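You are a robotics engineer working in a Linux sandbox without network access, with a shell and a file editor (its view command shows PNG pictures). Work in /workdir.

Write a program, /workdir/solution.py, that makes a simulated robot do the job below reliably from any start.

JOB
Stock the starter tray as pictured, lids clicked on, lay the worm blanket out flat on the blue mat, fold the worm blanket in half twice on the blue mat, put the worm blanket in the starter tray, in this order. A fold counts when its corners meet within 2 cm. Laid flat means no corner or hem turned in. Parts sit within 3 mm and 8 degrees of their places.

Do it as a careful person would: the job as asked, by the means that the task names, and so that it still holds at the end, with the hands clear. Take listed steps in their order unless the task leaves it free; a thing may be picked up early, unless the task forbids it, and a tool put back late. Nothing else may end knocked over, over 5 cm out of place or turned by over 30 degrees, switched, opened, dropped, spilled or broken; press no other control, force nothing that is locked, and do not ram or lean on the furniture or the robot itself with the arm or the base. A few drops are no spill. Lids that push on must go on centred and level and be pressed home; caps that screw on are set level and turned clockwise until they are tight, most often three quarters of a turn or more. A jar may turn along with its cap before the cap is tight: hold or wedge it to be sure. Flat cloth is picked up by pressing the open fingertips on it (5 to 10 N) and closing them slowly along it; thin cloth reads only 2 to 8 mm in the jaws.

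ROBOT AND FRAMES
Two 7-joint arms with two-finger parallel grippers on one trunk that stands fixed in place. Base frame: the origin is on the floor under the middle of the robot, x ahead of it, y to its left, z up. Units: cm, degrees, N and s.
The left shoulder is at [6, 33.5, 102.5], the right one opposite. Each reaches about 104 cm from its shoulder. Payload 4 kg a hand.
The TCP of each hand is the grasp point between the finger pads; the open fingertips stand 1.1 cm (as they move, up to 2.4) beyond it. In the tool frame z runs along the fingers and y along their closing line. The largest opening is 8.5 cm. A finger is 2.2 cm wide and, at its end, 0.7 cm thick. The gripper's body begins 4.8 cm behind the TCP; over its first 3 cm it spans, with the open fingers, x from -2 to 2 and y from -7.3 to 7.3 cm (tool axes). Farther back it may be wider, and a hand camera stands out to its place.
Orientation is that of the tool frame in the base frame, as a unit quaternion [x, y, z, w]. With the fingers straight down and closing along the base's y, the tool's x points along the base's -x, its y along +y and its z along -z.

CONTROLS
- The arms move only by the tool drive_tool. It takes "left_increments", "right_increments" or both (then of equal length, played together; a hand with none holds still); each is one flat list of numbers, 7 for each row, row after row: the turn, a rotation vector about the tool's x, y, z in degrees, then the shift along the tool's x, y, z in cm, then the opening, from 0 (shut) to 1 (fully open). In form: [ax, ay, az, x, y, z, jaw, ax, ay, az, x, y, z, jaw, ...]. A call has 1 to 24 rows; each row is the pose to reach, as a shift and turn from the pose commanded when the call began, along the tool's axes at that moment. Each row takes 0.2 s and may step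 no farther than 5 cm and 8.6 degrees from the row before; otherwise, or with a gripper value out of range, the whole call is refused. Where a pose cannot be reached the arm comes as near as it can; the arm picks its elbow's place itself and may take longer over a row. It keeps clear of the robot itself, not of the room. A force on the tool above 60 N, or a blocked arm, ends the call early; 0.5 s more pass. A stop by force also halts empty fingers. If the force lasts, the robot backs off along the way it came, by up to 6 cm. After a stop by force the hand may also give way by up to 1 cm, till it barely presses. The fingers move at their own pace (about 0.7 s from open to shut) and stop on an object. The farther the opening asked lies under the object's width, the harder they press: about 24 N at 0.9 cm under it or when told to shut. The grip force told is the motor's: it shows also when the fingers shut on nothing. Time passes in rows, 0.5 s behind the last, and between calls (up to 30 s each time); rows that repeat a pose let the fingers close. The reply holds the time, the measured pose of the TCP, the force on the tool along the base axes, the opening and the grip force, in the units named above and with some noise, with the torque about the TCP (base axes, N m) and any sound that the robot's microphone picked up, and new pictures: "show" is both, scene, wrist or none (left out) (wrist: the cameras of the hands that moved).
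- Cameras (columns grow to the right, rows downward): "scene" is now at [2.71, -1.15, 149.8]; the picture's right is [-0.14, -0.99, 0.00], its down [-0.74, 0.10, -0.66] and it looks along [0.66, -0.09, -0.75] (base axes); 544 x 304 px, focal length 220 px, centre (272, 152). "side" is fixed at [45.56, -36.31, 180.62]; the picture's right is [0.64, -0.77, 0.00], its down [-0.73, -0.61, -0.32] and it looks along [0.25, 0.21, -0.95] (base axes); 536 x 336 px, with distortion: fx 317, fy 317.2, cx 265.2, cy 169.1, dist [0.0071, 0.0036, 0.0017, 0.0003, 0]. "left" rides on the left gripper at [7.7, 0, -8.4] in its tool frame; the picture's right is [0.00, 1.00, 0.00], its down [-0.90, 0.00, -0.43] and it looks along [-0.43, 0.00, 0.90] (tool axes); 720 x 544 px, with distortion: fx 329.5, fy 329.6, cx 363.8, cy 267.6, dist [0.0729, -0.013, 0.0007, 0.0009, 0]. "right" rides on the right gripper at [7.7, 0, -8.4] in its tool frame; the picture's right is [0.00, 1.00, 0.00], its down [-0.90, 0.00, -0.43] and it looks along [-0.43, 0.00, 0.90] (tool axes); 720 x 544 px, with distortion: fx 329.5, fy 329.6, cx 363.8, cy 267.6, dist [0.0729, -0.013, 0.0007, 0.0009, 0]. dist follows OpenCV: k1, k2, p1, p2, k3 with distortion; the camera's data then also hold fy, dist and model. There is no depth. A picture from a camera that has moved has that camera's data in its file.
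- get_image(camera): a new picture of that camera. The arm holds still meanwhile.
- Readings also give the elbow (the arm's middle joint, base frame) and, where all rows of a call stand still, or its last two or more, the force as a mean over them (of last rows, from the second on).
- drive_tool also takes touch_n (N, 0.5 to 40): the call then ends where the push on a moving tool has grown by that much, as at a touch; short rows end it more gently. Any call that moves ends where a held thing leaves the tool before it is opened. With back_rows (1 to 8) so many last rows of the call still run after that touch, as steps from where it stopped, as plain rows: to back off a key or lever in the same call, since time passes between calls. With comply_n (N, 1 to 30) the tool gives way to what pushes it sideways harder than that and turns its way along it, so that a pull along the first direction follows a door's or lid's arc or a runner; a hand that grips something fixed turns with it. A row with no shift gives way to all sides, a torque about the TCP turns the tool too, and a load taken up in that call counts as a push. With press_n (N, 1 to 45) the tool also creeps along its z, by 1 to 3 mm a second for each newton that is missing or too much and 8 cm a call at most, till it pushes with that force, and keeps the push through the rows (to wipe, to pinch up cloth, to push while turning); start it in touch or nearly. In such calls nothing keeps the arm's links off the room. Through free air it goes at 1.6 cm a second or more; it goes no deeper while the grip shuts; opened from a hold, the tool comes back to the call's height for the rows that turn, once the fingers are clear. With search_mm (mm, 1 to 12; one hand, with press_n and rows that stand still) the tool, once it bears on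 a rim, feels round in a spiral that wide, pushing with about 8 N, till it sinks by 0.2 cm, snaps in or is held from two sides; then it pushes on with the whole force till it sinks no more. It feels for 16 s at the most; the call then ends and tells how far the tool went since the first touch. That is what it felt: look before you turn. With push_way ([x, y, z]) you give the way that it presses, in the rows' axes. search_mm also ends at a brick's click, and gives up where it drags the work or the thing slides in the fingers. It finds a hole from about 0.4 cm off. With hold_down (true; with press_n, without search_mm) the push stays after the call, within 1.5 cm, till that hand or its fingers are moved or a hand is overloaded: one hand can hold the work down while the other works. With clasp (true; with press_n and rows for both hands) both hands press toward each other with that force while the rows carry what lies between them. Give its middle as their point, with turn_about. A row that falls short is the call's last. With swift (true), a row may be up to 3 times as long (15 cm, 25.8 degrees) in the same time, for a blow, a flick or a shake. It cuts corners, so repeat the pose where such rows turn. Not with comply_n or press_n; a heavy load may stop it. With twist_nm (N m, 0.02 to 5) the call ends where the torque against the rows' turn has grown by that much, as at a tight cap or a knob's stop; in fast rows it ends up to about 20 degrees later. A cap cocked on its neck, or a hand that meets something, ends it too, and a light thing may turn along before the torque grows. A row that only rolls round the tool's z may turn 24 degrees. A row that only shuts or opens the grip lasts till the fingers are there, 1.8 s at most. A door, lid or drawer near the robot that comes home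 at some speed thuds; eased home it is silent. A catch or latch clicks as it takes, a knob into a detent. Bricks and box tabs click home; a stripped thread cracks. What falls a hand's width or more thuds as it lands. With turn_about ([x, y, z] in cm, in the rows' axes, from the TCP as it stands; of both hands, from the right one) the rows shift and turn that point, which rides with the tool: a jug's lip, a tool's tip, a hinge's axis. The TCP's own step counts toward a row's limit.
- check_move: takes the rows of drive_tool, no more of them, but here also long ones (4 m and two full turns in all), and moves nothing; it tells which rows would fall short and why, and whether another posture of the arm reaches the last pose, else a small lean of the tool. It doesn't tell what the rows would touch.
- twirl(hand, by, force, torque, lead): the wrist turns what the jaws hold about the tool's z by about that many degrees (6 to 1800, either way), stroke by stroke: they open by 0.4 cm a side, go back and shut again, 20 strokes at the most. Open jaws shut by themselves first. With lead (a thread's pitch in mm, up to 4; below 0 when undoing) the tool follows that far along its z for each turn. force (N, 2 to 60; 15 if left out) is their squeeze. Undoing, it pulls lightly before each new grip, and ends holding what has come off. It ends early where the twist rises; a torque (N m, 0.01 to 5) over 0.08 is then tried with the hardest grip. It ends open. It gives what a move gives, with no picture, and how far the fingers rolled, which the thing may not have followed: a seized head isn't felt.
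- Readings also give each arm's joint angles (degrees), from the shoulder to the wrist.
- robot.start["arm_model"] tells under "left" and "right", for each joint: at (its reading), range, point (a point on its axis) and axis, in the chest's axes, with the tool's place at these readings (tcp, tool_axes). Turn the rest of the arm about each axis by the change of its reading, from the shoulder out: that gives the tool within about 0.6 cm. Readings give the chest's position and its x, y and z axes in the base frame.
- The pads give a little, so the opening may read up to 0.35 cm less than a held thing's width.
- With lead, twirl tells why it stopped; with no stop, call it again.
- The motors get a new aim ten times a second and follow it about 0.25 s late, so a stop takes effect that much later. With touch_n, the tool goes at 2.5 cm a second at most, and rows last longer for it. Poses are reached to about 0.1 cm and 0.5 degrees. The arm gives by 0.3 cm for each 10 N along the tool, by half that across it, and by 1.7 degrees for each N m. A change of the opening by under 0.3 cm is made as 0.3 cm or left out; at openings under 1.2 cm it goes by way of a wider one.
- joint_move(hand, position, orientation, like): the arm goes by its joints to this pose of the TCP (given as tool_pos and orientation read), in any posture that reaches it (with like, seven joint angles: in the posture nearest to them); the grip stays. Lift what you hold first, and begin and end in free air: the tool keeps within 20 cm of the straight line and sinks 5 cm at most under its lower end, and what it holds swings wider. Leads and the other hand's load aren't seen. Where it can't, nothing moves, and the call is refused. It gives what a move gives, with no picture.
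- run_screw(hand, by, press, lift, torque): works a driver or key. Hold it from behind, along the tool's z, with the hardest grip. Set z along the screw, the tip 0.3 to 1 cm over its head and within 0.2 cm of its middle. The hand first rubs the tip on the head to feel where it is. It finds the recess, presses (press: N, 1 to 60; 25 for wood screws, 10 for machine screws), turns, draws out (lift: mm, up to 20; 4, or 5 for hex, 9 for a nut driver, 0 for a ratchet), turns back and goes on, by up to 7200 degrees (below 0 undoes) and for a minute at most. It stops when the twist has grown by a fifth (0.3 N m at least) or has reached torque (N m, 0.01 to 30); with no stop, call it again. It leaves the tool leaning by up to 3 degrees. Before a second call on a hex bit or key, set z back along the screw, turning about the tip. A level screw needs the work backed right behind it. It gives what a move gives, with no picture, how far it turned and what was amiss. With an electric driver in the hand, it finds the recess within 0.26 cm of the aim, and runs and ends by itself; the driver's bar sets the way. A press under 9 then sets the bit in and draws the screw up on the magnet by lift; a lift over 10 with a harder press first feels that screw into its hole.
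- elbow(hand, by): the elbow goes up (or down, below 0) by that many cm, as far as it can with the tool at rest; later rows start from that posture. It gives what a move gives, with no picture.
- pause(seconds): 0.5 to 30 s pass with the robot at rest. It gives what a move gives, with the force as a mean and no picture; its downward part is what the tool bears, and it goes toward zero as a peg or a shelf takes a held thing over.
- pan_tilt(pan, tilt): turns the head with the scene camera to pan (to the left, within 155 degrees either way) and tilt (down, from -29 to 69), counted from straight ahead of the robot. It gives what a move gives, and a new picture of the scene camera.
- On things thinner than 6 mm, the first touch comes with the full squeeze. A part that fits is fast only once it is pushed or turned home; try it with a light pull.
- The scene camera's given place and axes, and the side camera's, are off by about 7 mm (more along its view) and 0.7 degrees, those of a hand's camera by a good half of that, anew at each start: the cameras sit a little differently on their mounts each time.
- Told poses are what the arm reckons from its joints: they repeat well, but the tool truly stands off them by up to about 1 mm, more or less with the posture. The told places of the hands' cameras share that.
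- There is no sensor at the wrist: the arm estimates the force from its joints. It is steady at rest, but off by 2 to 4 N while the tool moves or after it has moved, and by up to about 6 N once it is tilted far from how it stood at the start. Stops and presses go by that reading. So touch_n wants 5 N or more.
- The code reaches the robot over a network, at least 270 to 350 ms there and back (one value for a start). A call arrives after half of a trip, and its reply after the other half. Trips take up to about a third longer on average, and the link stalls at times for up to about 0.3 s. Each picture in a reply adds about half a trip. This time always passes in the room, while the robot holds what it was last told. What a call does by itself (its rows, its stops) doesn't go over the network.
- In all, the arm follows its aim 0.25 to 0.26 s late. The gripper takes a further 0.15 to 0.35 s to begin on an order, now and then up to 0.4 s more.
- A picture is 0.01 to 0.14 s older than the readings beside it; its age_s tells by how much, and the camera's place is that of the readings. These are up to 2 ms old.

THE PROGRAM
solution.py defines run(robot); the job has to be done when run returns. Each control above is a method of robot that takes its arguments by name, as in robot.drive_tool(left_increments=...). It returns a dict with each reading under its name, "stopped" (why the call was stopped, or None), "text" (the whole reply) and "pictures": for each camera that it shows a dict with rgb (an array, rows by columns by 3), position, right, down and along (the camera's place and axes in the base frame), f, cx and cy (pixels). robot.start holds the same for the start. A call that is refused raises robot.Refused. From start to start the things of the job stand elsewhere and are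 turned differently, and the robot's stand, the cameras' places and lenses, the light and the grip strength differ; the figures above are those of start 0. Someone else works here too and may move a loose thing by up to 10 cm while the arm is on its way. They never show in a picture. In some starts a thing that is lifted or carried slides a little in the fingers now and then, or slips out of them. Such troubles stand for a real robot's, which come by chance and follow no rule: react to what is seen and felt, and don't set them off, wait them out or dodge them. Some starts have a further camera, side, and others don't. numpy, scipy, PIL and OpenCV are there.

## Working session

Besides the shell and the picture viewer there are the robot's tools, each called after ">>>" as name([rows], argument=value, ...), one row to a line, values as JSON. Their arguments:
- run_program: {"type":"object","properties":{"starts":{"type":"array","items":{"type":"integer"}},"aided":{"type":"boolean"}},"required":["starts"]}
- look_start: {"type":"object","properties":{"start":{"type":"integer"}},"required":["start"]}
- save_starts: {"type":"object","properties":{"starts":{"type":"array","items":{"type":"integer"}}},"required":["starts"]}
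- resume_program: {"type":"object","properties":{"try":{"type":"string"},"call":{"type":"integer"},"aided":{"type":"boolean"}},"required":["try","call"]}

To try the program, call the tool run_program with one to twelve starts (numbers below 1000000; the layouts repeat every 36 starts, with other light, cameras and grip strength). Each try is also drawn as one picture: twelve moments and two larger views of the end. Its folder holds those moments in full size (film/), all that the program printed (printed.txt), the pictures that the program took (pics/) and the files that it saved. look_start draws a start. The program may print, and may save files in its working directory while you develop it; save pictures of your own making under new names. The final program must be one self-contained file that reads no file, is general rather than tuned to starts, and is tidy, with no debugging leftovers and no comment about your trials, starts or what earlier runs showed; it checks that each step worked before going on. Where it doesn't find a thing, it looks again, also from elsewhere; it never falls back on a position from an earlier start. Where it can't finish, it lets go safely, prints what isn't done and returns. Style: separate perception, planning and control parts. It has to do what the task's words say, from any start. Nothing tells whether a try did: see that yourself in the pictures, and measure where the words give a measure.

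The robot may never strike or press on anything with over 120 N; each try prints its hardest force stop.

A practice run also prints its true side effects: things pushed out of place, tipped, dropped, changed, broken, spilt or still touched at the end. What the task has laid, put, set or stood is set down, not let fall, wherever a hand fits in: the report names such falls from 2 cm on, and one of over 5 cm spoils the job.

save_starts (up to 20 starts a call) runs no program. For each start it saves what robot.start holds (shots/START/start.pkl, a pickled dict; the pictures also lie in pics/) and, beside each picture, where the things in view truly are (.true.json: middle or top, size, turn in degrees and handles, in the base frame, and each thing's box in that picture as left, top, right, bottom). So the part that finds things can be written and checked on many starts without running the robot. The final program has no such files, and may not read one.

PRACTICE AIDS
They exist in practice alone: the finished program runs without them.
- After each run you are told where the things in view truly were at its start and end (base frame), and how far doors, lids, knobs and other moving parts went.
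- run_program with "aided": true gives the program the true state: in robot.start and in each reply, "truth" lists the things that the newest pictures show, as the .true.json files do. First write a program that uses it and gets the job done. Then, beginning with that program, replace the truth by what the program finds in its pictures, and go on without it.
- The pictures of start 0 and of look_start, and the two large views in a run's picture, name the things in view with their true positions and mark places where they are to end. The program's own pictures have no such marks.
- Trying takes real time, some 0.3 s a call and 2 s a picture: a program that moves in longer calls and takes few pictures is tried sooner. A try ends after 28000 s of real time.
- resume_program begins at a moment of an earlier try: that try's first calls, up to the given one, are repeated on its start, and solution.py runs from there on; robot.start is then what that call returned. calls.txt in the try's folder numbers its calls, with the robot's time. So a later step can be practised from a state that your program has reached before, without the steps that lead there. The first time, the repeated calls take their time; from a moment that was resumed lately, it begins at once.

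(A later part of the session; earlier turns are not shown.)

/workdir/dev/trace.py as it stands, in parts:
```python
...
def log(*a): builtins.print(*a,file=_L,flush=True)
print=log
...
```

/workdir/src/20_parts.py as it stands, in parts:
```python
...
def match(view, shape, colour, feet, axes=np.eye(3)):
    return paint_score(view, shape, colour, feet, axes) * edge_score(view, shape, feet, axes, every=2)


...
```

>>> run_program(starts=[0,1,2,3,4,5,6,7,8,9,10,11], aided=true)

```text
start 0: the program ran to its end; ended at 676 s after 328 calls; force stops 0; side effects: none; picture: runs/014_start0/film.png
truly, at the start (base frame, cm): green feed jar middle [62.9, -15.8, 76.7], turned -85.0 degrees; blue grit jar middle [63.0, -23.9, 76.7], turned -110.0 degrees; red lime jar middle [62.4, -34.8, 76.7], turned -53.0 degrees; worm tea bottle middle [55.7, -34.5, 78.2], turned 18.0 degrees; green jar lid middle [56.0, -26.8, 74.7], turned -94.0 degrees; blue jar lid middle [58.3, -41.3, 74.7], turned -87.0 degrees; red jar lid middle [56.0, -19.4, 74.7], turned -64.0 degrees; yellow bottle cap middle [57.1, -13.7, 74.8], turned -80.0 degrees; worm blanket middle [67.0, 6.8, 76.3], its own corners [[65.1, 10.3, 74.3], [60.9, -3.6, 75.1], [66.4, 13.2, 79.0], [67.2, 19.8, 74.3]], 23% lying open; blue mat top [71.5, 9.5, 74.2], turned -90.0 degrees; starter tray top [78.0, -26.3, 74.4], turned -90.0 degrees; red bug viewer middle [57.5, 36.0, 76.0], turned -90.0 degrees; yellow bug viewer middle [57.5, 44.5, 76.0], turned -90.0 degrees; green t-shirt middle [76.2, 41.9, 76.6], its own corners (two of the hem, then the upper outer ends) [[78.0, 41.1, 74.1], [74.6, 47.0, 74.1], [72.4, 50.6, 74.5], [82.8, 34.6, 74.1]], the middle of its top edge [76.2,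 53.4, 74.1], 23% lying open; starter tray middle [78.0, -29.5, 75.5], turned -90.0 degrees
truly, at the end (base frame, cm): green feed jar middle [85.8, -42.8, 77.1], turned -70.0 degrees; blue grit jar middle [63.0, -23.9, 76.7], turned -110.0 degrees; red lime jar middle [62.4, -34.8, 76.7], turned -53.0 degrees; worm tea bottle middle [55.7, -34.5, 78.2], turned 18.0 degrees; green jar lid middle [56.0, -26.8, 74.7], turned -94.0 degrees; blue jar lid middle [58.3, -41.3, 74.7], turned -87.0 degrees; red jar lid middle [56.0, -19.4, 74.7], turned -64.0 degrees; yellow bottle cap middle [57.1, -13.7, 74.8], turned -80.0 degrees; worm blanket middle [82.3, -25.4, 76.0], its own corners [[86.3, -34.1, 76.2], [72.2, -16.6, 74.5], [81.5, -13.4, 75.1], [80.7, -15.1, 74.7]], 34% lying open; blue mat top [71.5, 9.5, 74.2], turned -90.0 degrees; starter tray top [78.1, -26.3, 74.4], turned -90.0 degrees; red bug viewer middle [57.5, 36.0, 76.0], turned -90.0 degrees; yellow bug viewer middle [57.5, 44.5, 76.0], turned -90.0 degrees; green t-shirt middle [76.2, 41.9, 76.6], its own corners (two of the hem, then the upper outer ends) [[78.0, 41.1, 74.1], [74.6, 47.0, 74.1], [72.4, 50.6, 74.5], [82.8, 34.6, 74.1]], the middle of its top edge [76.2, 53.4, 74.1], 23% lying open; starter tray middle [78.1, -29.5, 75.5], turned -90.0 degrees

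start 1: the program ran to its end; ended at 834 s after 391 calls; force stops 0; side effects: none; picture: runs/014_start1/film.png
truly, at the start (base frame, cm): green feed jar middle [56.2, -21.9, 76.7], turned 167.0 degrees; blue grit jar middle [62.6, -31.5, 76.7], turned -56.0 degrees; red lime jar middle [53.0, -36.0, 76.7], turned 114.0 degrees; worm tea bottle middle [59.9, -38.9, 78.2], turned -172.0 degrees; green jar lid middle [54.7, -29.5, 74.7], turned -78.0 degrees; blue jar lid middle [54.6, -45.9, 74.7], turned 143.0 degrees; red jar lid middle [62.3, -16.9, 74.7], turned -1.0 degrees; yellow bottle cap middle [54.4, -16.1, 74.8], turned 33.0 degrees; worm blanket middle [73.8, 14.2, 76.2], its own corners [[71.5, 17.3, 74.3], [68.8, 3.6, 76.8], [74.2, 19.9, 77.4], [75.2, 27.4, 74.3]], 25% lying open; blue mat top [71.5, 9.5, 74.2], turned -90.0 degrees; starter tray top [78.0, -26.3, 74.4], turned -90.0 degrees; starter tray middle [78.0, -29.5, 75.5], turned -90.0 degrees; red bug viewer middle [57.5, 36.0, 76.0], turned -90.0 degrees
truly, at the end (base frame, cm): green feed jar middle [86.0, -42.8, 77.1], turned -83.0 degrees; blue grit jar middle [62.6, -31.5, 76.7], turned -56.0 degrees; red lime jar middle [53.0, -36.0, 76.7], turned 114.0 degrees; worm tea bottle middle [59.9, -38.9, 78.2], turned -172.0 degrees; green jar lid middle [54.7, -29.5, 74.7], turned -78.0 degrees; blue jar lid middle [54.6, -45.9, 74.7], turned 143.0 degrees; red jar lid middle [63.1, -15.4, 74.7], turned -4.0 degrees; yellow bottle cap middle [54.4, -16.1, 74.8], turned 33.0 degrees; worm blanket middle [81.6, -24.5, 75.7], its own corners [[71.0, -17.8, 75.6], [85.5, -35.2, 74.5], [78.7, -14.7, 75.5], [89.2, -15.3, 79.2]], 31% lying open; blue mat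 top [71.5, 9.5, 74.2], turned -90.0 degrees; starter tray top [78.1, -26.4, 74.4], turned -90.0 degrees; red bug viewer middle [57.5, 36.0, 76.0], turned -90.0 degrees; yellow bug viewer middle [57.5, 44.5, 76.0], turned -90.0 degrees; green t-shirt middle [76.2, 41.9, 76.6], its own corners (two of the hem, then the upper outer ends) [[78.0, 41.1, 74.1], [74.6, 47.0, 74.1], [72.4, 50.6, 74.5], [82.8, 34.6, 74.1]], the middle of its top edge [76.2, 53.4, 74.1], 23% lying open; starter tray middle [78.2, -29.6, 75.5], turned -90.0 degrees

start 2: the program ran to its end; ended at 1077 s after 458 calls; force stops 0; side effects: none; picture: runs/014_start2/film.png
truly, at the start (base frame, cm): green feed jar middle [62.5, -16.5, 76.7], turned -84.0 degrees; blue grit jar middle [61.1, -29.1, 76.7], turned -111.0 degrees; red lime jar middle [61.3, -35.8, 76.7], turned -116.0 degrees; worm tea bottle middle [60.8, -43.6, 78.2], turned -37.0 degrees; green jar lid middle [54.6, -27.0, 74.7], turned 87.0 degrees; blue jar lid middle [53.8, -37.4, 74.7], turned 82.0 degrees; red jar lid middle [55.7, -20.3, 74.7], turned -159.0 degrees; yellow bottle cap middle [51.6, -10.4, 74.8], turned -30.0 degrees; worm blanket middle [70.2, 10.4, 76.2], its own corners [[70.4, 14.2, 74.3], [62.2, 1.4, 75.8], [74.7, 15.4, 77.3], [77.6, 21.6, 74.3]], 23% lying open; blue mat top [71.5, 9.5, 74.2], turned -90.0 degrees; starter tray top [78.0, -26.3, 74.4], turned -90.0 degrees; red bug viewer middle [57.5, 36.0, 76.0], turned -90.0 degrees; starter tray middle [78.0, -29.5, 75.5], turned -90.0 degrees; yellow bug viewer middle [57.5, 44.5, 76.0], turned -90.0 degrees; green t-shirt middle [76.2, 41.9, 76.6], its own corners (two of the hem, then the upper outer ends)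 [[78.0, 41.1, 74.1], [74.6, 47.0, 74.1], [72.4, 50.6, 74.5], [82.8, 34.6, 74.1]], the middle of its top edge [76.2, 53.4, 74.1], 23% lying open
truly, at the end (base frame, cm): green feed jar middle [85.7, -43.3, 77.1], turned 45.0 degrees; blue grit jar middle [61.1, -29.1, 76.7], turned -111.0 degrees; red lime jar middle [61.3, -35.8, 76.7], turned -116.0 degrees; worm tea bottle middle [60.8, -43.6, 78.2], turned -37.0 degrees; green jar lid middle [54.6, -27.0, 74.7], turned 87.0 degrees; blue jar lid middle [53.8, -37.4, 74.7], turned 82.0 degrees; red jar lid middle [55.7, -20.3, 74.7], turned -159.0 degrees; yellow bottle cap middle [55.1, -15.3, 74.8], turned -38.0 degrees; worm blanket middle [69.2, 15.6, 74.8], its own corners [[58.7, 27.9, 74.3], [83.6, 26.7, 75.6], [87.8, 4.0, 74.8], [53.4, 5.1, 76.9]], 73% lying open; blue mat top [71.5, 9.5, 74.2], turned -90.0 degrees; starter tray top [78.4, -26.8, 74.4], turned -91.0 degrees; red bug viewer middle [57.5, 36.0, 76.0], turned -90.0 degrees; green t-shirt middle [76.2, 41.9, 76.6], its own corners (two of the hem, then the upper outer ends) [[78.0, 41.1, 74.1], [74.6, 47.0, 74.1], [72.4, 50.6, 74.5], [82.8, 34.6, 74.1]], the middle of its top edge [76.2, 53.4, 74.1], 23% lying open; yellow bug viewer middle [57.5, 44.5, 76.0], turned -90.0 degrees

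start 3: the program ran to its end; ended at 1136 s after 497 calls; force stops 0; side effects: kit tea lid on the floor; picture: runs/014_start3/film.png
truly, at the start (base frame, cm): green feed jar middle [63.0, -21.7, 76.7], turned -83.0 degrees; blue grit jar middle [62.4, -29.8, 76.7], turned -148.0 degrees; red lime jar middle [61.0, -38.6, 76.7], turned -44.0 degrees; worm tea bottle middle [59.6, -46.3, 78.2], turned -117.0 degrees; green jar lid middle [55.5, -30.8, 74.7], turned -100.0 degrees; blue jar lid middle [54.8, -37.8, 74.7], turned -176.0 degrees; red jar lid middle [55.0, -17.9, 74.7], turned -80.0 degrees; yellow bottle cap middle [52.2, -12.2, 74.8], turned 44.0 degrees; worm blanket middle [70.3, 7.3, 76.4], its own corners [[70.7, 11.7, 74.4], [61.2, -0.3, 74.5], [76.3, 12.4, 77.2], [79.4, 17.7, 74.3]], 23% lying open; blue mat top [71.5, 9.5, 74.2], turned -90.0 degrees; starter tray top [78.0, -26.3, 74.4], turned -90.0 degrees; red bug viewer middle [57.5, 36.0, 76.0], turned -90.0 degrees
truly, at the end (base frame, cm): green feed jar middle [85.9, -43.1, 77.1], turned 53.0 degrees; blue grit jar middle [62.4, -29.8, 76.7], turned -148.0 degrees; red lime jar middle [61.0, -38.6, 76.7], turned -44.0 degrees; worm tea bottle middle [59.6, -46.3, 78.2], turned -117.0 degrees; green jar lid middle [55.5, -30.8, 74.7], turned -100.0 degrees; blue jar lid middle [54.8, -37.8, 74.7], turned -176.0 degrees; red jar lid middle [54.9, -17.9, 74.7], turned -79.0 degrees; yellow bottle cap middle [64.2, -0.3, 0.8], turned -61.0 degrees; worm blanket middle [66.8, 11.3, 75.4], its own corners [[62.8, -1.8, 74.3], [65.7, -2.5, 75.8], [64.0, 22.7, 75.6], [74.8, 14.9, 74.3]], 29% lying open; blue mat top [71.5, 9.5, 74.2], turned -90.0 degrees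; starter tray top [78.0, -26.8, 74.4], turned -90.0 degrees; red bug viewer middle [57.5, 36.0, 76.0], turned -90.0 degrees; yellow bug viewer middle [57.5, 44.5, 76.0], turned -90.0 degrees; green t-shirt middle [76.2, 41.9, 76.6], its own corners (two of the hem, then the upper outer ends) [[78.0, 41.1, 74.1], [74.6, 47.0, 74.1], [72.4, 50.6, 74.5], [82.8, 34.6, 74.1]], the middle of its top edge [76.2, 53.4, 74.1], 23% lying open; starter tray middle [78.1, -30.0, 75.5], turned -90.0 degrees

start 4: the program ran to its end; ended at 836 s after 383 calls; force stops 0; side effects: none; picture: runs/014_start4/film.png
truly, at the start (base frame, cm): green feed jar middle [57.4, -19.1, 76.7], turned 126.0 degrees; blue grit jar middle [62.6, -27.2, 76.7], turned -95.0 degrees; red lime jar middle [63.6, -33.0, 76.7], turned -85.0 degrees; worm tea bottle middle [60.3, -38.9, 78.2], turned -88.0 degrees; green jar lid middle [55.0, -26.6, 74.7], turned -89.0 degrees; blue jar lid middle [53.9, -37.4, 74.7], turned -128.0 degrees; red jar lid middle [61.7, -1.0, 74.9], turned -102.0 degrees; yellow bottle cap middle [56.3, -43.7, 74.8], turned 88.0 degrees; worm blanket middle [72.6, 7.7, 76.2], its own corners [[70.7, 10.3, 74.4], [70.2, -5.5, 74.9], [70.4, 14.7, 78.8], [73.8, 18.9, 75.0]], 22% lying open; blue mat top [71.5, 9.5, 74.2], turned -90.0 degrees; starter tray top [78.0, -26.3, 74.4], turned -90.0 degrees; starter tray middle [78.0, -29.5, 75.5], turned -90.0 degrees; red bug viewer middle [57.5, 36.0, 76.0], turned -90.0 degrees
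truly, at the end (base frame, cm): green feed jar middle [85.6, -43.2, 77.1], turned -173.0 degrees; blue grit jar middle [62.6, -27.2, 76.7], turned -95.0 degrees; red lime jar middle [63.6, -33.0, 76.7], turned -85.0 degrees; worm tea bottle middle [60.3, -38.9, 78.2], turned -88.0 degrees; green jar lid middle [55.0, -26.6, 74.7], turned -89.0 degrees; blue jar lid middle [53.9, -37.4, 74.7], turned -128.0 degrees; red jar lid middle [62.1, -2.5, 74.9], turned -86.0 degrees; yellow bottle cap middle [56.3, -43.7, 74.8], turned 88.0 degrees; worm blanket middle [79.9, -27.0, 76.0], its own corners [[93.5, -26.6, 74.1], [88.5, -16.2, 76.1], [76.2, -15.0, 74.6], [79.6, -35.8, 74.5]], 35% lying open; blue mat top [71.5, 9.5, 74.2], turned -90.0 degrees; starter tray top [78.0, -26.5, 74.4], turned -90.0 degrees; red bug viewer middle [57.5, 36.0, 76.0], turned -90.0 degrees; yellow bug viewer middle [57.5, 44.5, 76.0], turned -90.0 degrees; green t-shirt middle [76.2, 41.9, 76.6], its own corners (two of the hem, then the upper outer ends) [[78.0, 41.1, 74.1], [74.6, 47.0, 74.1], [72.4, 50.6, 74.5], [82.8, 34.6, 74.1]], the middle of its top edge [76.2, 53.4, 74.1], 23% lying open; starter tray middle [78.0, -29.7, 75.5], turned -90.0 degrees

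start 5: the program ran to its end; ended at 728 s after 338 calls; force stops 0; side effects: kit tea lid on the floor; picture: runs/014_start5/film.png
truly, at the start (base frame, cm): green feed jar middle [63.0, -18.2, 76.7], turned -120.0 degrees; blue grit jar middle [63.9, -26.7, 76.7], turned -91.0 degrees; red lime jar middle [59.2, -34.1, 76.7], turned -101.0 degrees; worm tea bottle middle [62.4, -42.0, 78.2], turned 149.0 degrees; green jar lid middle [54.8, -27.6, 74.7], turned 39.0 degrees; blue jar lid middle [54.6, -42.8, 74.7], turned -114.0 degrees; red jar lid middle [55.1, -20.7, 74.7], turned -87.0 degrees; yellow bottle cap middle [51.9, -8.2, 74.8], turned 26.0 degrees; worm blanket middle [75.8, 4.3, 76.2], its own corners [[76.3, 8.3, 74.3], [65.9, -3.1, 74.5], [74.9, 6.1, 79.2], [85.8, 14.8, 74.3]], 23% lying open; blue mat top [71.5, 9.5, 74.2], turned -90.0 degrees; starter tray top [78.0, -26.3, 74.4], turned -90.0 degrees; starter tray middle [78.0, -29.5, 75.5], turned -90.0 degrees; red bug viewer middle [57.5, 36.0, 76.0], turned -90.0 degrees; yellow bug viewer middle [57.5, 44.5, 76.0], turned -90.0 degrees
truly, at the end (base frame, cm): green feed jar middle [85.9, -43.5, 77.1], turned -26.0 degrees; blue grit jar middle [63.9, -26.7, 76.7], turned -91.0 degrees; red lime jar middle [59.2, -34.1, 76.7], turned -101.0 degrees; worm tea bottle middle [62.4, -42.0, 78.2], turned 149.0 degrees; green jar lid middle [54.8, -27.6, 74.7], turned 39.0 degrees; blue jar lid middle [54.6, -42.8, 74.7], turned -114.0 degrees; red jar lid middle [55.1, -20.7, 74.7], turned -87.0 degrees; yellow bottle cap middle [76.6, 0.9, 0.8], turned 179.0 degrees; worm blanket middle [81.8, -25.8, 76.0], its own corners [[90.8, -16.0, 76.3], [80.5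, -16.0, 74.5], [84.6, -40.0, 77.9], [73.5, -18.9, 75.8]], 34% lying open; blue mat top [71.5, 9.5, 74.2], turned -90.0 degrees; starter tray top [78.2, -27.0, 74.4], turned -90.0 degrees; red bug viewer middle [57.5, 36.0, 76.0], turned -90.0 degrees; yellow bug viewer middle [57.5, 44.5, 76.0], turned -90.0 degrees; green t-shirt middle [76.2, 41.9, 76.6], its own corners (two of the hem, then the upper outer ends) [[78.0, 41.1, 74.1], [74.6, 47.0, 74.1], [72.4, 50.6, 74.5], [82.8, 34.6, 74.1]], the middle of its top edge [76.2, 53.4, 74.1], 23% lying open; starter tray middle [78.2, -30.2, 75.5], turned -90.0 degrees

start 6: the program ran to its end; ended at 772 s after 327 calls; force stops 0; side effects: none; picture: runs/014_start6/film.png
truly, at the start (base frame, cm): green feed jar middle [62.9, -19.2, 76.7], turned -175.0 degrees; blue grit jar middle [62.0, -26.2, 76.7], turned -94.0 degrees; red lime jar middle [62.8, -37.0, 76.7], turned -96.0 degrees; worm tea bottle middle [55.0, -36.7, 78.2], turned -155.0 degrees; green jar lid middle [55.6, -28.7, 74.7], turned -174.0 degrees; blue jar lid middle [61.3, -43.8, 74.7], turned 157.0 degrees; red jar lid middle [55.0, -19.0, 74.7], turned -75.0 degrees; yellow bottle cap middle [54.1, -13.1, 74.8], turned -90.0 degrees; worm blanket middle [67.9, 9.2, 76.1], its own corners [[66.6, 12.9, 74.3], [64.6, -2.0, 74.3], [63.5, 12.7, 78.4], [71.4, 23.0, 74.3]], 23% lying open; blue mat top [71.5, 9.5, 74.2], turned -90.0 degrees; starter tray top [78.0, -26.3, 74.4], turned -90.0 degrees; red bug viewer middle [57.5, 36.0, 76.0], turned -90.0 degrees
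truly, at the end (base frame, cm): green feed jar middle [59.3, -23.0, 75.8], turned 141.0 degrees; blue grit jar middle [62.0, -26.2, 76.7], turned -94.0 degrees; red lime jar middle [62.8, -37.0, 76.7], turned -96.0 degrees; worm tea bottle middle [55.0, -36.7, 78.2], turned -155.0 degrees; green jar lid middle [55.6, -28.7, 74.7], turned -174.0 degrees; blue jar lid middle [61.3, -43.8, 74.7], turned 157.0 degrees; red jar lid middle [55.0, -19.0, 74.7], turned -75.0 degrees; yellow bottle cap middle [52.6, -12.6, 74.8], turned -87.0 degrees; worm blanket middle [61.0, 4.6, 75.4], its own corners [[69.5, -11.7, 74.3], [56.3, 4.7, 76.7], [69.3, 24.3, 74.8], [65.2, -5.0, 75.8]], 34% lying open; blue mat top [71.5, 9.5, 74.2], turned -90.0 degrees; starter tray top [78.9, -25.8, 74.4], turned -93.0 degrees; red bug viewer middle [57.5, 36.0, 76.0], turned -90.0 degrees; yellow bug viewer middle [57.5, 44.5, 76.0], turned -90.0 degrees; green t-shirt middle [76.2, 41.9, 76.6], its own corners (two of the hem, then the upper outer ends) [[78.0, 41.1, 74.1], [74.6, 47.0, 74.1], [72.4, 50.6, 74.5], [82.8, 34.6, 74.1]], the middle of its top edge [76.2, 53.4, 74.1], 23% lying open; starter tray middle [78.8, -29.0, 75.5], turned -93.0 degrees

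start 7: the program ran to its end; ended at 610 s after 284 calls; force stops 0; side effects: none; picture: runs/014_start7/film.png
truly, at the start (base frame, cm): green feed jar middle [51.9, 3.8, 76.8], turned 10.0 degrees; blue grit jar middle [62.5, -28.3, 76.7], turned -92.0 degrees; red lime jar middle [52.9, -41.4, 76.7], turned -14.0 degrees; worm tea bottle middle [59.5, -43.9, 78.2], turned 139.0 degrees; green jar lid middle [56.1, -25.9, 74.7], turned -76.0 degrees; blue jar lid middle [61.3, -35.7, 74.7], turned -133.0 degrees; red jar lid middle [62.5, -18.5, 74.7], turned 130.0 degrees; yellow bottle cap middle [55.9, -16.7, 74.8], turned -150.0 degrees; worm blanket middle [75.5, 2.9, 76.1], its own corners [[73.3, 6.1, 74.3], [74.0, -9.1, 74.4], [74.8, 11.3, 76.9], [75.3, 16.7, 74.3]], 24% lying open; blue mat top [71.5, 9.5, 74.2], turned -90.0 degrees; starter tray top [78.0, -26.3, 74.4], turned -90.0 degrees; red bug viewer middle [57.5, 36.0, 76.0], turned -90.0 degrees; starter tray middle [78.0, -29.5, 75.5], turned -90.0 degrees; yellow bug viewer middle [57.5, 44.5, 76.0], turned -90.0 degrees; green t-shirt middle [76.2, 41.9, 76.6], its own corners (two of the hem, then the upper outer ends) [[78.0, 41.1, 74.1], [74.6, 47.0, 74.1], [72.4, 50.6, 74.5], [82.8, 34.6, 74.1]], the middle of its top edge [76.2, 53.4, 74.1], 23% lying open
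truly, at the end (base frame, cm): green feed jar middle [86.0, -42.8, 77.1], turned 81.0 degrees; blue grit jar middle [62.5, -28.3, 76.7], turned -92.0 degrees; red lime jar middle [52.9, -41.4, 76.7], turned -14.0 degrees; worm tea bottle middle [59.5, -43.9, 78.2], turned 139.0 degrees; green jar lid middle [56.1, -25.9, 74.7], turned -76.0 degrees; blue jar lid middle [61.3, -35.7, 74.7], turned -133.0 degrees; red jar lid middle [62.5, -18.5, 74.7], turned 130.0 degrees; yellow bottle cap middle [55.9, -16.7, 74.8], turned -150.0 degrees; worm blanket middle [68.0, 7.1, 74.3], its own corners [[54.6, 26.0, 74.3], [54.1, -11.6, 74.3], [80.9, -11.8, 75.1], [81.0, 23.9, 74.3]], 98% lying open; blue mat top [71.5, 9.5, 74.2], turned -90.0 degrees; starter tray top [78.2, -26.4, 74.4], turned -90.0 degrees; starter tray middle [78.2, -29.6, 75.5], turned -90.0 degrees; starter kit leaflet middle [102.9, -31.6, 87.3], turned -90.0 degrees
CRASH <run_path>.Trouble: a corner is no longer where it was seen

start 8: the program ran to its end; ended at 681 s after 319 calls; force stops 0; side effects: blanket is still touched; picture: runs/014_start8/film.png
truly, at the start (base frame, cm): green feed jar middle [62.5, -38.2, 76.7], turned -13.0 degrees; blue grit jar middle [61.5, -21.0, 76.7], turned 179.0 degrees; red lime jar middle [62.2, -27.9, 76.7], turned -83.0 degrees; worm tea bottle middle [56.2, -42.9, 78.2], turned 32.0 degrees; green jar lid middle [55.9, -27.6, 74.7], turned -90.0 degrees; blue jar lid middle [54.6, -35.2, 74.7], turned -82.0 degrees; red jar lid middle [55.5, -19.4, 74.7], turned 8.0 degrees; yellow bottle cap middle [61.8, -15.5, 74.8], turned -74.0 degrees; worm blanket middle [69.1, 6.5, 76.6], its own corners [[67.1, 10.7, 75.2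], [64.0, -2.0, 76.5], [71.3, 10.5, 77.5], [68.9, 20.2, 74.5]], 20% lying open; blue mat top [71.5, 9.5, 74.2], turned -90.0 degrees; starter tray top [78.0, -26.3, 74.4], turned -90.0 degrees; starter tray middle [78.0, -29.5, 75.5], turned -90.0 degrees; red bug viewer middle [57.5, 36.0, 76.0], turned -90.0 degrees
truly, at the end (base frame, cm): green feed jar middle [85.8, -43.3, 77.1], turned 68.0 degrees; blue grit jar middle [60.8, -18.4, 75.8], turned -138.0 degrees; red lime jar middle [62.2, -27.9, 76.7], turned -83.0 degrees; worm tea bottle middle [56.2, -42.9, 78.2], turned 32.0 degrees; green jar lid middle [55.9, -27.6, 74.7], turned -90.0 degrees; blue jar lid middle [54.6, -35.2, 74.7], turned -82.0 degrees; red jar lid middle [55.5, -19.4, 74.7], turned 8.0 degrees; yellow bottle cap middle [56.8, -15.3, 74.8], turned -127.0 degrees; worm blanket middle [67.6, 10.0, 74.4], its own corners [[54.8, 28.8, 74.9], [53.5, -7.4, 74.2], [80.0, -8.1, 74.3], [81.3, 28.0, 74.7]], 93% lying open; blue mat top [71.5, 9.5, 74.2], turned -90.0 degrees; starter tray top [78.1, -26.8, 74.4], turned -90.0 degrees; starter tray middle [78.1, -30.0, 75.5], turned -90.0 degrees; starter kit leaflet middle [102.2, -30.2, 87.3], turned -92.0 degrees; red bug viewer middle [57.5, 36.0, 76.0], turned -90.0 degrees
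CRASH <run_path>.Trouble: the blanket is not in the fingers

start 9: the program ran to its end; ended at 739 s after 345 calls; force stops 0; side effects: blanket is still touched; picture: runs/014_start9/film.png
truly, at the start (base frame, cm): green feed jar middle [61.7, -16.5, 76.7], turned -93.0 degrees; blue grit jar middle [61.6, -31.9, 76.7], turned 113.0 degrees; red lime jar middle [60.4, -38.4, 76.7], turned 156.0 degrees; worm tea bottle middle [56.0, -45.2, 78.2], turned 107.0 degrees; green jar lid middle [63.3, -22.9, 74.7], turned -20.0 degrees; blue jar lid middle [53.7, -35.3, 74.7], turned -52.0 degrees; red jar lid middle [55.9, -22.7, 74.7], turned 101.0 degrees; yellow bottle cap middle [56.3, -16.4, 74.8], turned -113.0 degrees; worm blanket middle [69.5, 8.7, 76.3], its own corners [[68.1, 12.4, 74.3], [64.3, -2.2, 74.3], [66.4, 12.8, 80.0], [72.6, 20.5, 74.3]], 23% lying open; blue mat top [71.5, 9.5, 74.2], turned -90.0 degrees; starter tray top [78.0, -26.3, 74.4], turned -90.0 degrees; red bug viewer middle [57.5, 36.0, 76.0], turned -90.0 degrees
truly, at the end (base frame, cm): green feed jar middle [86.2, -42.2, 77.1], turned 24.0 degrees; blue grit jar middle [61.6, -31.9, 76.7], turned 113.0 degrees; red lime jar middle [60.4, -38.4, 76.7], turned 156.0 degrees; worm tea bottle middle [56.0, -45.2, 78.2], turned 107.0 degrees; green jar lid middle [63.3, -22.9, 74.7], turned -20.0 degrees; blue jar lid middle [53.7, -35.3, 74.7], turned -52.0 degrees; red jar lid middle [55.9, -22.7, 74.7], turned 101.0 degrees; yellow bottle cap middle [56.3, -16.3, 74.8], turned -112.0 degrees; worm blanket middle [68.3, 7.4, 74.5], its own corners [[79.8, -8.5, 76.8], [80.5, 24.5, 74.3], [54.6, 26.1, 74.3], [56.1, -11.3, 74.5]], 90% lying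 open; blue mat top [71.5, 9.5, 74.2], turned -90.0 degrees; starter tray top [78.3, -25.8, 74.4], turned -89.0 degrees; starter tray middle [78.3, -29.0, 75.5], turned -89.0 degrees; starter kit leaflet middle [101.0, -28.7, 87.3], turned -89.0 degrees
CRASH <run_path>.Trouble: stopped in row 3 (right hand): the held thing left the tool

start 10: the program ran to its end; ended at 790 s after 376 calls; force stops 0; side effects: none; picture: runs/014_start10/film.png
truly, at the start (base frame, cm): green feed jar middle [54.8, -32.1, 76.7], turned 165.0 degrees; blue grit jar middle [60.6, -23.6, 76.7], turned -96.0 degrees; red lime jar middle [62.1, -29.6, 76.7], turned -74.0 degrees; worm tea bottle middle [60.4, -17.6, 78.2], turned -18.0 degrees; green jar lid middle [53.5, -13.5, 74.8], turned -144.0 degrees; blue jar lid middle [61.4, -38.3, 74.7], turned 103.0 degrees; red jar lid middle [53.9, -43.7, 74.7], turned 113.0 degrees; yellow bottle cap middle [53.8, -19.3, 74.8], turned -166.0 degrees; worm blanket middle [74.6, 12.2, 76.3], its own corners [[72.9, 15.4, 74.4], [64.8, 5.0, 76.1], [81.7, 16.3, 75.0], [79.3, 23.1, 74.4]], 25% lying open; blue mat top [71.5, 9.5, 74.2], turned -90.0 degrees; starter tray top [78.0, -26.3, 74.4], turned -90.0 degrees; red bug viewer middle [57.5, 36.0, 76.0], turned -90.0 degrees; yellow bug viewer middle [57.5, 44.5, 76.0], turned -90.0 degrees
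truly, at the end (base frame, cm): green feed jar middle [85.9, -42.7, 77.1], turned -61.0 degrees; blue grit jar middle [60.6, -23.6, 76.7], turned -96.0 degrees; red lime jar middle [62.1, -29.6, 76.7], turned -74.0 degrees; worm tea bottle middle [60.4, -17.6, 78.2], turned -18.0 degrees; green jar lid middle [53.5, -13.5, 74.8], turned -144.0 degrees; blue jar lid middle [61.4, -38.3, 74.7], turned 103.0 degrees; red jar lid middle [53.9, -43.7, 74.7], turned 113.0 degrees; yellow bottle cap middle [53.8, -19.3, 74.8], turned -166.0 degrees; worm blanket middle [58.1, 12.8, 75.3], its own corners [[57.4, 5.9, 74.3], [58.2, 31.1, 76.2], [68.9, 7.6, 75.1], [51.8, 12.1, 76.1]], 29% lying open; blue mat top [71.5, 9.5, 74.2], turned -90.0 degrees; starter tray top [78.1, -26.3, 74.4], turned -90.0 degrees; red bug viewer middle [57.5, 36.0, 76.0], turned -90.0 degrees; yellow bug viewer middle [57.5, 44.5, 76.0], turned -90.0 degrees; green t-shirt middle [76.2, 41.9, 76.6], its own corners (two of the hem, then the upper outer ends) [[78.0, 41.1, 74.1], [74.6, 47.0, 74.1], [72.4, 50.6, 74.5], [82.8, 34.6, 74.1]], the middle of its top edge [76.2, 53.4, 74.1], 23% lying open; starter tray middle [78.1, -29.5, 75.5], turned -90.0 degrees

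start 11: the program ran to its end; ended at 617 s after 287 calls; force stops 0; side effects: blanket is still touched; picture: runs/014_start11/film.png
truly, at the start (base frame, cm): green feed jar middle [63.0, -16.1, 76.7], turned 33.0 degrees; blue grit jar middle [63.0, -23.6, 76.7], turned -90.0 degrees; red lime jar middle [62.3, -46.4, 76.7], turned 171.0 degrees; worm tea bottle middle [61.3, -31.1, 78.2], turned -154.0 degrees; green jar lid middle [55.0, -34.1, 74.7], turned -104.0 degrees; blue jar lid middle [55.7, -41.2, 74.7], turned 137.0 degrees; red jar lid middle [54.4, -19.5, 74.7], turned -83.0 degrees; yellow bottle cap middle [57.1, -13.3, 74.8], turned -88.0 degrees; worm blanket middle [78.8, 13.9, 76.3], its own corners [[77.4, 17.8, 74.4], [71.9, 3.8, 74.3], [85.1, 19.5, 75.8], [82.3, 25.9, 74.7]], 24% lying open; blue mat top [71.5, 9.5, 74.2], turned -90.0 degrees; starter tray top [78.0, -26.3, 74.4], turned -90.0 degrees; red bug viewer middle [57.5, 36.0, 76.0], turned -90.0 degrees; yellow bug viewer middle [57.5, 44.5, 76.0], turned -90.0 degrees; green t-shirt middle [76.2, 41.9, 76.6], its own corners (two of the hem, then the upper outer ends) [[78.0, 41.1, 74.1], [74.6, 47.0, 74.1], [72.4, 50.6, 74.5], [82.8, 34.6, 74.1]], the middle of its top edge [76.2, 53.4, 74.1], 23% lying open; starter tray middle [78.0, -29.5, 75.5], turned -90.0 degrees
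truly, at the end (base frame, cm): green feed jar middle [85.9, -43.1, 77.1], turned 124.0 degrees; blue grit jar middle [63.0, -23.6, 76.7], turned -90.0 degrees; red lime jar middle [62.3, -46.4, 76.7], turned 171.0 degrees; worm tea bottle middle [61.3, -31.1, 78.2], turned -154.0 degrees; green jar lid middle [55.0, -34.1, 74.7], turned -104.0 degrees; blue jar lid middle [55.7, -41.2, 74.7], turned 137.0 degrees; red jar lid middle [54.4, -19.5, 74.7], turned -83.0 degrees; yellow bottle cap middle [55.1, -12.6, 75.4], turned -152.0 degrees; worm blanket middle [67.0, 6.5, 74.4], its own corners [[54.0, 25.7, 74.3], [53.3, -11.0, 74.4], [79.5, -11.6, 75.8], [81.7, 24.2, 74.3]], 97% lying open; blue mat top [71.5, 9.5, 74.2], turned -90.0 degrees; starter tray top [78.1, -26.7, 74.4], turned -90.0 degrees; starter tray middle [78.1, -29.9, 75.5], turned -90.0 degrees; starter kit leaflet middle [102.6, -29.7, 87.3], turned -88.0 degrees
CRASH <run_path>.Trouble: the blanket is not in the fingers
```

```bash
cd /workdir; sed -n 22,50p runs/014_start0/log.txt | cut -c1-200; for s in 0 1 2 3 4 5 6 7 8 9 10 11; do echo "== $s: $(grep -E '^trouble' runs/014_start$s/log.txt | cut -c9-50 | sort | uniq -c | tr '\n' ';')"; done
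```

```text
22 t58/92 bring:1076<install<stock  r[ 81.17 -42.84  86.29] F[ 1  1 -1] w3.53 g22   
23 PIC bring:1078<install<stock right
24 t60/98 seat_part:1097<bring<install  r[ 85.15 -42.78  82.02] F[0 1 0] w3.53 g22   
25 t63/101 seat_part:1099<bring<install {'touch_n': 7} r[ 85.14 -42.86  79.98] F[0 0 1] w3.53 g22 STOP stopped in row 7 (right hand): the force on the tool changed by as much as was asked  
26 t64/103 let_go:1110<bring<install  r[ 85.14 -42.86  79.97] F[0 0 1] w4.64 g0   
27 t66/104 let_go:1111<bring<install  r[ 85.17 -42.88  86.96] F[ 0  2 -1] w4.64 g0   
28 t68/106 seen_in_place:1128<install<stock  r[ 81.69 -42.81  87.09] F[1 0 1] w8.53 g0   
29 PIC seen_in_place:1128<install<stock right
30 t70/111 seen_in_place:1128<install<stock  r[ 81.71 -42.86  87.1 ] F[0 1 0] w8.53 g0   
31 PIC seen_in_place:1128<install<stock right
trouble: the green jar is not seen in its place
32 t72/115 back_off:1162<stock<main  r[ 81.72 -42.88  87.08] F[0 1 0] w8.53 g0   
33 t74/116 back_off:1163<stock<main  r[ 81.69 -42.87  90.04] F[ 1  2 -1] w8.53 g0   
34 t76/117 follow_tray:993<install<stock  r[ 66.05 -27.92 104.14] F[1 2 0] w8.53 g0   
35 PIC follow_tray:993<install<stock right
36 t79/122 seen_in_place:1128<install<stock  r[ 81.6  -42.81  86.83] F[0 2 1] w8.53 g0   
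37 PIC seen_in_place:1128<install<stock right
38 t81/127 seen_in_place:1128<install<stock  r[ 81.65 -42.57  87.15] F[1 0 1] w8.53 g0   
39 PIC seen_in_place:1128<install<stock right
40 t84/131 find_parts:1014<take<bring  r[ 68.13 -27.93  96.96] F[1 0 0] w8.53 g0   
41 PIC find_parts:1014<take<bring right
42 t88/138 find_parts:1014<take<bring  r[ 64.89 -37.98  98.04] F[ 0  1 -1] w8.53 g0   
43 PIC find_parts:1014<take<bring right
44 t92/146 find_parts:1014<take<bring  r[64.05 -7.98 97.85] F[1 0 0] w8.53 g0   
45 PIC find_parts:1014<take<bring right
46 t96/155 find_parts:1014<take<bring  r[ 46.03 -25.14 100.04] F[0 2 0] w8.53 g0   
47 PIC find_parts:1014<take<bring right
48 t102/166 find_parts:1014<take<bring  r[50.02 -2.02 99.82] F[ 1  0 -1] w8.53 g0   
49 PIC find_parts:1014<take<bring right
== 0:       3  the green jar is no longer where it was s;      3  the green jar is not seen in its place;
== 1:       6  the green jar is not seen in its place;
== 2:       6  the green jar is not seen in its place;
== 3:       6  the green jar is not seen in its place;
== 4:       2  the green jar is no longer where it was s;      4  the green jar is not seen in its place;
== 5:       1  the green jar is no longer where it was s;      5  the green jar is not seen in its place;
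== 6:       1  stopped in row 3 (right hand): the held t;      5  the green jar was not found;
== 7:       1  the green jar is no longer where it was s;      5  the green jar is not seen in its place;
== 8:       1  the green jar is no longer where it was s;      5  the green jar is not seen in its place;
== 9:       6  the green jar is not seen in its place;
== 10:       6  the green jar is not seen in its place;
== 11:       1  the green jar is no longer where it was s;      5  the green jar is not seen in its place;
```

```bash
cd /workdir && cat > tools/cl.py <<'EOF'
import sys,re,glob
run=sys.argv[1]; pat=sys.argv[3] if len(sys.argv)>3 else 'SPREAD|TROUBLE|FOLD|NOT FLAT|TRUE (survey|after|over|released|END|in tray)|FEAT|toes'
for s in sys.argv[2].split(','):
    print('==',s)
    for l in open(f'/workdir/runs/{run}_start{s}/log.txt'):
        if re.match(pat,l):
            l=l.replace('np.float64','').replace('array','').replace("'",'')
            l=re.sub(r'\((-?[\d.]+)\)',r'\1',l); l=l.replace(', ',' ').replace('] [','|').replace('[[','[').replace(']]',']').replace('TRUE ','')
            if l.startswith('FEAT'): l=l.split(' at ')[0]+'\n'
            print(' ',l[:190],end='' if l.endswith('\n') and len(l)<=190 else '\n')
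EOF
python tools/cl.py 014 0,1,2,3,4,5,6,7,8,9,10,11 'SPREAD|TROUBLE|NOT FLAT|FEAT (it|smoo)' | sed -e 's/ bulge.*//' | cut -c1-110
```

```text
== 0
  FEAT it0 cover 0.24 sides [24.1 5.7 22.5 9.0] flaw [4.5 5.3 6.2 3.9]
  SPREAD 26.2 -1 plain
  FEAT it1 cover 0.39 sides [24.4 23.0 12.5 24.3] flaw [7.5 5.5 4.3 1.4]
  TROUBLE the blanket is not in the fingers
  FEAT it2 cover 0.39 sides [35.7 8.0 36.4 0.4] flaw [5.2 1.9 5.0 5.3]
  SPREAD 36.3 -1 plain
  FEAT it3 cover 0.99 sides [36.9 25.7 36.5 25.2] flaw [2.2 1.7 1.9 1.6]
  FEAT smoothed cover 0.98 sides [35.8 25.8 36.8 25.1] flaw [4.6 1.5 1.4 2.2]
== 1
  FEAT it0 cover 0.27 sides [25.9 11.2 19.6 5.8] flaw [4.6 5.3 4.5 7.7]
  SPREAD 26.2 -1 press
  FEAT it1 cover 0.40 sides [26.4 25.2 14.8 24.1] flaw [4.9 5.2 1.5 3.4]
  SPREAD 26.2 1 press
  FEAT it2 cover 0.81 sides [18.8 36.5 23.3 36.9] flaw [1.2 1.2 4.5 1.2]
  SPREAD 36.3 1 press
  FEAT it3 cover 1.02 sides [25.3 36.9 26.1 36.5] flaw [2.4 3.8 1.2 1.9]
  FEAT smoothed cover 1.02 sides [26.5 36.3 25.8 37.1] flaw [2.6 4.0 1.8 1.6]
== 2
  FEAT it0 cover 0.24 sides [22.5 7.1 22.1 7.7] flaw [4.2 8.9 8.5 6.8]
  FEAT it1 cover 0.24 sides [4.4 22.5 8.8 21.8] flaw [7.9 8.5 6.2 12.8]
  SPREAD 26.2 1 pull
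  FEAT it2 cover 0.77 sides [30.5 25.5 34.2 22.0] flaw [1.4 4.1 8.0 0.6]
  SPREAD 26.2 -1 pull
  TROUBLE a move was refused: row 1 steps farther than a row can; nothing moved
  FEAT it3 cover 0.41 sides [28.7 4.8 26.8 20.6] flaw [4.3 5.6 2.9 4.3]
  SPREAD 26.2 1 pull
  FEAT it4 cover 0.84 sides [31.5 26.3 35.5 21.0] flaw [5.6 7.2 5.0 0.8]
  TROUBLE the blanket is not in the fingers
  FEAT it5 cover 0.34 sides [37.9 10.6 34.2 1.4] flaw [7.9 5.3 4.5 5.3]
  SPREAD 36.3 1 pull
  FEAT it6 cover 0.82 sides [28.3 25.3 35.2 24.7] flaw [5.1 0.9 4.4 5.6]
  SPREAD 26.2 -1 pull
  NOT FLAT
== 3
  FEAT it0 cover 0.23 sides [25.8 4.5 21.6 8.4] flaw [5.1 6.9 5.7 8.9]
  TROUBLE a corner is out of reach
  FEAT it1 cover 0.48 sides [22.2 30.0 15.1 22.2] flaw [0.8 11.9 6.7 3.5]
  FEAT it2 cover 0.59 sides [41.4 18.9 19.6 26.0] flaw [4.2 12.2 3.5 1.1]
  FEAT it3 cover 0.58 sides [47.1 2.9 38.3 20.0] flaw [6.5 16.9 15.5 6.1]
  FEAT it4 cover 0.48 sides [47.4 3.2 38.4 20.8] flaw [12.5 16.4 15.5 1.8]
  FEAT it5 cover 0.49 sides [22.4 38.8 7.7 31.3] flaw [1.3 7.7 10.1 2.7]
  SPREAD 36.3 1 plain
  FEAT it6 cover 0.66 sides [25.4 32.1 14.8 32.9] flaw [2.9 4.4 6.0 6.3]
  SPREAD 26.2 -1 plain
  TROUBLE a move was refused: row 1 steps farther than a row can; nothing moved
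  NOT FLAT
== 4
  FEAT it0 cover 0.23 sides [26.2 3.8 23.4 6.2] flaw [8.1 5.6 7.9 3.4]
  SPREAD 26.2 1 press
  FEAT it1 cover 0.76 sides [36.7 19.6 35.5 17.3] flaw [4.5 2.6 8.1 3.1]
  SPREAD 36.3 -1 press
  FEAT it2 cover 0.81 sides [19.4 36.3 22.1 36.8] flaw [1.9 2.3 5.3 0.3]
  SPREAD 36.3 1 press
  FEAT it3 cover 0.96 sides [37.4 25.9 35.1 26.0] flaw [1.1 0.9 2.1 4.1]
  FEAT smoothed cover 0.97 sides [37.3 25.4 36.6 25.6] flaw [1.3 0.4 2.3 3.9]
== 5
  FEAT it0 cover 0.23 sides [26.7 5.3 22.6 7.9] flaw [4.5 4.7 5.5 4.6]
  SPREAD 26.2 1 pull
  FEAT it1 cover 0.97 sides [26.1 36.7 26.2 36.3] flaw [1.5 0.9 6.6 2.2]
  FEAT smoothed cover 1.03 sides [26.1 36.5 26.8 37.1] flaw [1.6 1.0 3.2 1.8]
== 6
  FEAT it0 cover 0.24 sides [25.7 6.8 24.9 1.4] flaw [4.6 4.3 4.9 7.4]
  SPREAD 26.2 1 plain
  FEAT it1 cover 0.64 sides [32.1 24.3 35.8 15.7] flaw [4.1 8.6 0.8 3.1]
  FEAT it2 cover 0.53 sides [46.7 3.1 48.1 2.2] flaw [12.8 16.9 14.9 8.5]
  TROUBLE the blanket is not in the fingers
  FEAT it3 cover 0.34 sides [11.8 28.2 13.6 35.6] flaw [7.5 6.9 0.8 8.4]
  TROUBLE a corner is out of reach
  FEAT it4 cover 0.34 sides [7.5 31.6 13.5 35.6] flaw [7.8 5.5 0.9 8.4]
  TROUBLE a corner is out of reach
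  FEAT it5 cover 0.34 sides [11.6 28.3 13.5 35.7] flaw [7.6 7.2 0.8 8.0]
  TROUBLE a corner is out of reach
  FEAT it6 cover 0.34 sides [8.6 30.9 13.5 35.5] flaw [7.6 6.2 1.2 8.6]
  TROUBLE a corner is out of reach
  NOT FLAT
== 7
  FEAT it0 cover 0.25 sides [25.9 4.8 23.6 7.6] flaw [3.9 6.7 5.0 7.0]
  SPREAD 26.2 1 press
  FEAT it1 cover 1.01 sides [36.9 25.5 35.3 27.4] flaw [0.4 1.8 4.1 6.0]
  FEAT smoothed cover 1.05 sides [37.2 27.0 35.6 27.5] flaw [0.9 1.4 1.5 4.7]
== 8
  FEAT it0 cover 0.20 sides [22.9 6.0 18.0 6.9] flaw [4.6 4.2 6.7 4.8]
  FEAT it1 cover 0.37 sides [24.1 25.0 25.1 8.6] flaw [6.2 9.3 3.0 6.4]
  SPREAD 26.2 1 pull
  FEAT it2 cover 0.77 sides [37.1 25.0 36.8 15.8] flaw [0.9 5.1 0.9 0.9]
  SPREAD 36.3 1 pull
  FEAT it3 cover 1.02 sides [37.6 26.9 36.2 26.6] flaw [0.9 0.9 1.0 3.8]
  FEAT smoothed cover 1.03 sides [37.5 26.8 36.6 25.6] flaw [1.1 1.4 0.9 1.8]
== 9
  FEAT it0 cover 0.24 sides [20.1 8.3 23.5 6.8] flaw [7.5 3.2 4.5 7.0]
  TROUBLE the blanket is not in the fingers
  FEAT it1 cover 0.37 sides [2.9 34.4 8.7 33.6] flaw [9.1 10.9 3.3 3.5]
  SPREAD 26.2 1 plain
  FEAT it2 cover 0.89 sides [37.1 24.9 35.4 21.9] flaw [6.7 3.4 2.1 2.7]
  SPREAD 36.3 -1 plain
  FEAT it3 cover 0.88 sides [35.3 26.0 36.4 22.4] flaw [4.9 3.3 2.8 2.2]
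  SPREAD 36.3 1 plain
  FEAT it4 cover 0.98 sides [25.8 37.3 25.9 35.4] flaw [0.5 1.3 0.8 2.5]
  FEAT smoothed cover 1.03 sides [25.8 37.4 25.7 36.1] flaw [1.7 1.5 0.7 2.7]
== 10
  FEAT it0 cover 0.26 sides [24.5 5.7 19.3 10.5] flaw [9.7 6.0 6.2 2.7]
  TROUBLE stopped in row 15 (right hand): the held thing left the tool
  FEAT it1 cover 0.31 sides [30.7 5.9 29.9 6.7] flaw [6.7 2.9 4.2 3.6]
  TROUBLE the blanket is not in the fingers
  FEAT it2 cover 0.25 sides [12.3 20.2 9.0 22.2] flaw [8.5 2.1 1.1 2.4]
  TROUBLE the blanket is not in the fingers
  FEAT it3 cover 0.23 sides [11.6 20.5 8.4 21.3] flaw [6.7 0.6 1.1 2.0]
  TROUBLE the blanket is not in the fingers
  FEAT it4 cover 0.22 sides [10.6 20.3 8.3 21.5] flaw [6.8 0.8 1.2 1.1]
  TROUBLE the blanket is not in the fingers
  FEAT it5 cover 0.30 sides [20.7 9.7 19.8 18.9] flaw [2.0 5.0 3.6 8.4]
  TROUBLE the blanket is not in the fingers
  FEAT it6 cover 0.42 sides [32.0 17.5 24.6 6.8] flaw [6.6 6.3 5.0 6.7]
  TROUBLE stopped in row 11 (right hand): the held thing left the tool
  NOT FLAT
== 11
  FEAT it0 cover 0.25 sides [24.0 5.6 19.2 10.0] flaw [8.1 4.4 4.4 6.2]
  TROUBLE the blanket is not in the fingers
  FEAT it1 cover 0.24 sides [23.9 3.9 19.6 10.2] flaw [8.2 4.3 7.7 6.2]
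  SPREAD 26.2 1 pull
  FEAT it2 cover 1.03 sides [27.4 36.9 26.0 36.3] flaw [1.2 1.0 1.9 1.3]
  FEAT smoothed cover 1.06 sides [37.3 25.6 37.1 27.0] flaw [0.7 2.5 1.6 1.7]
```

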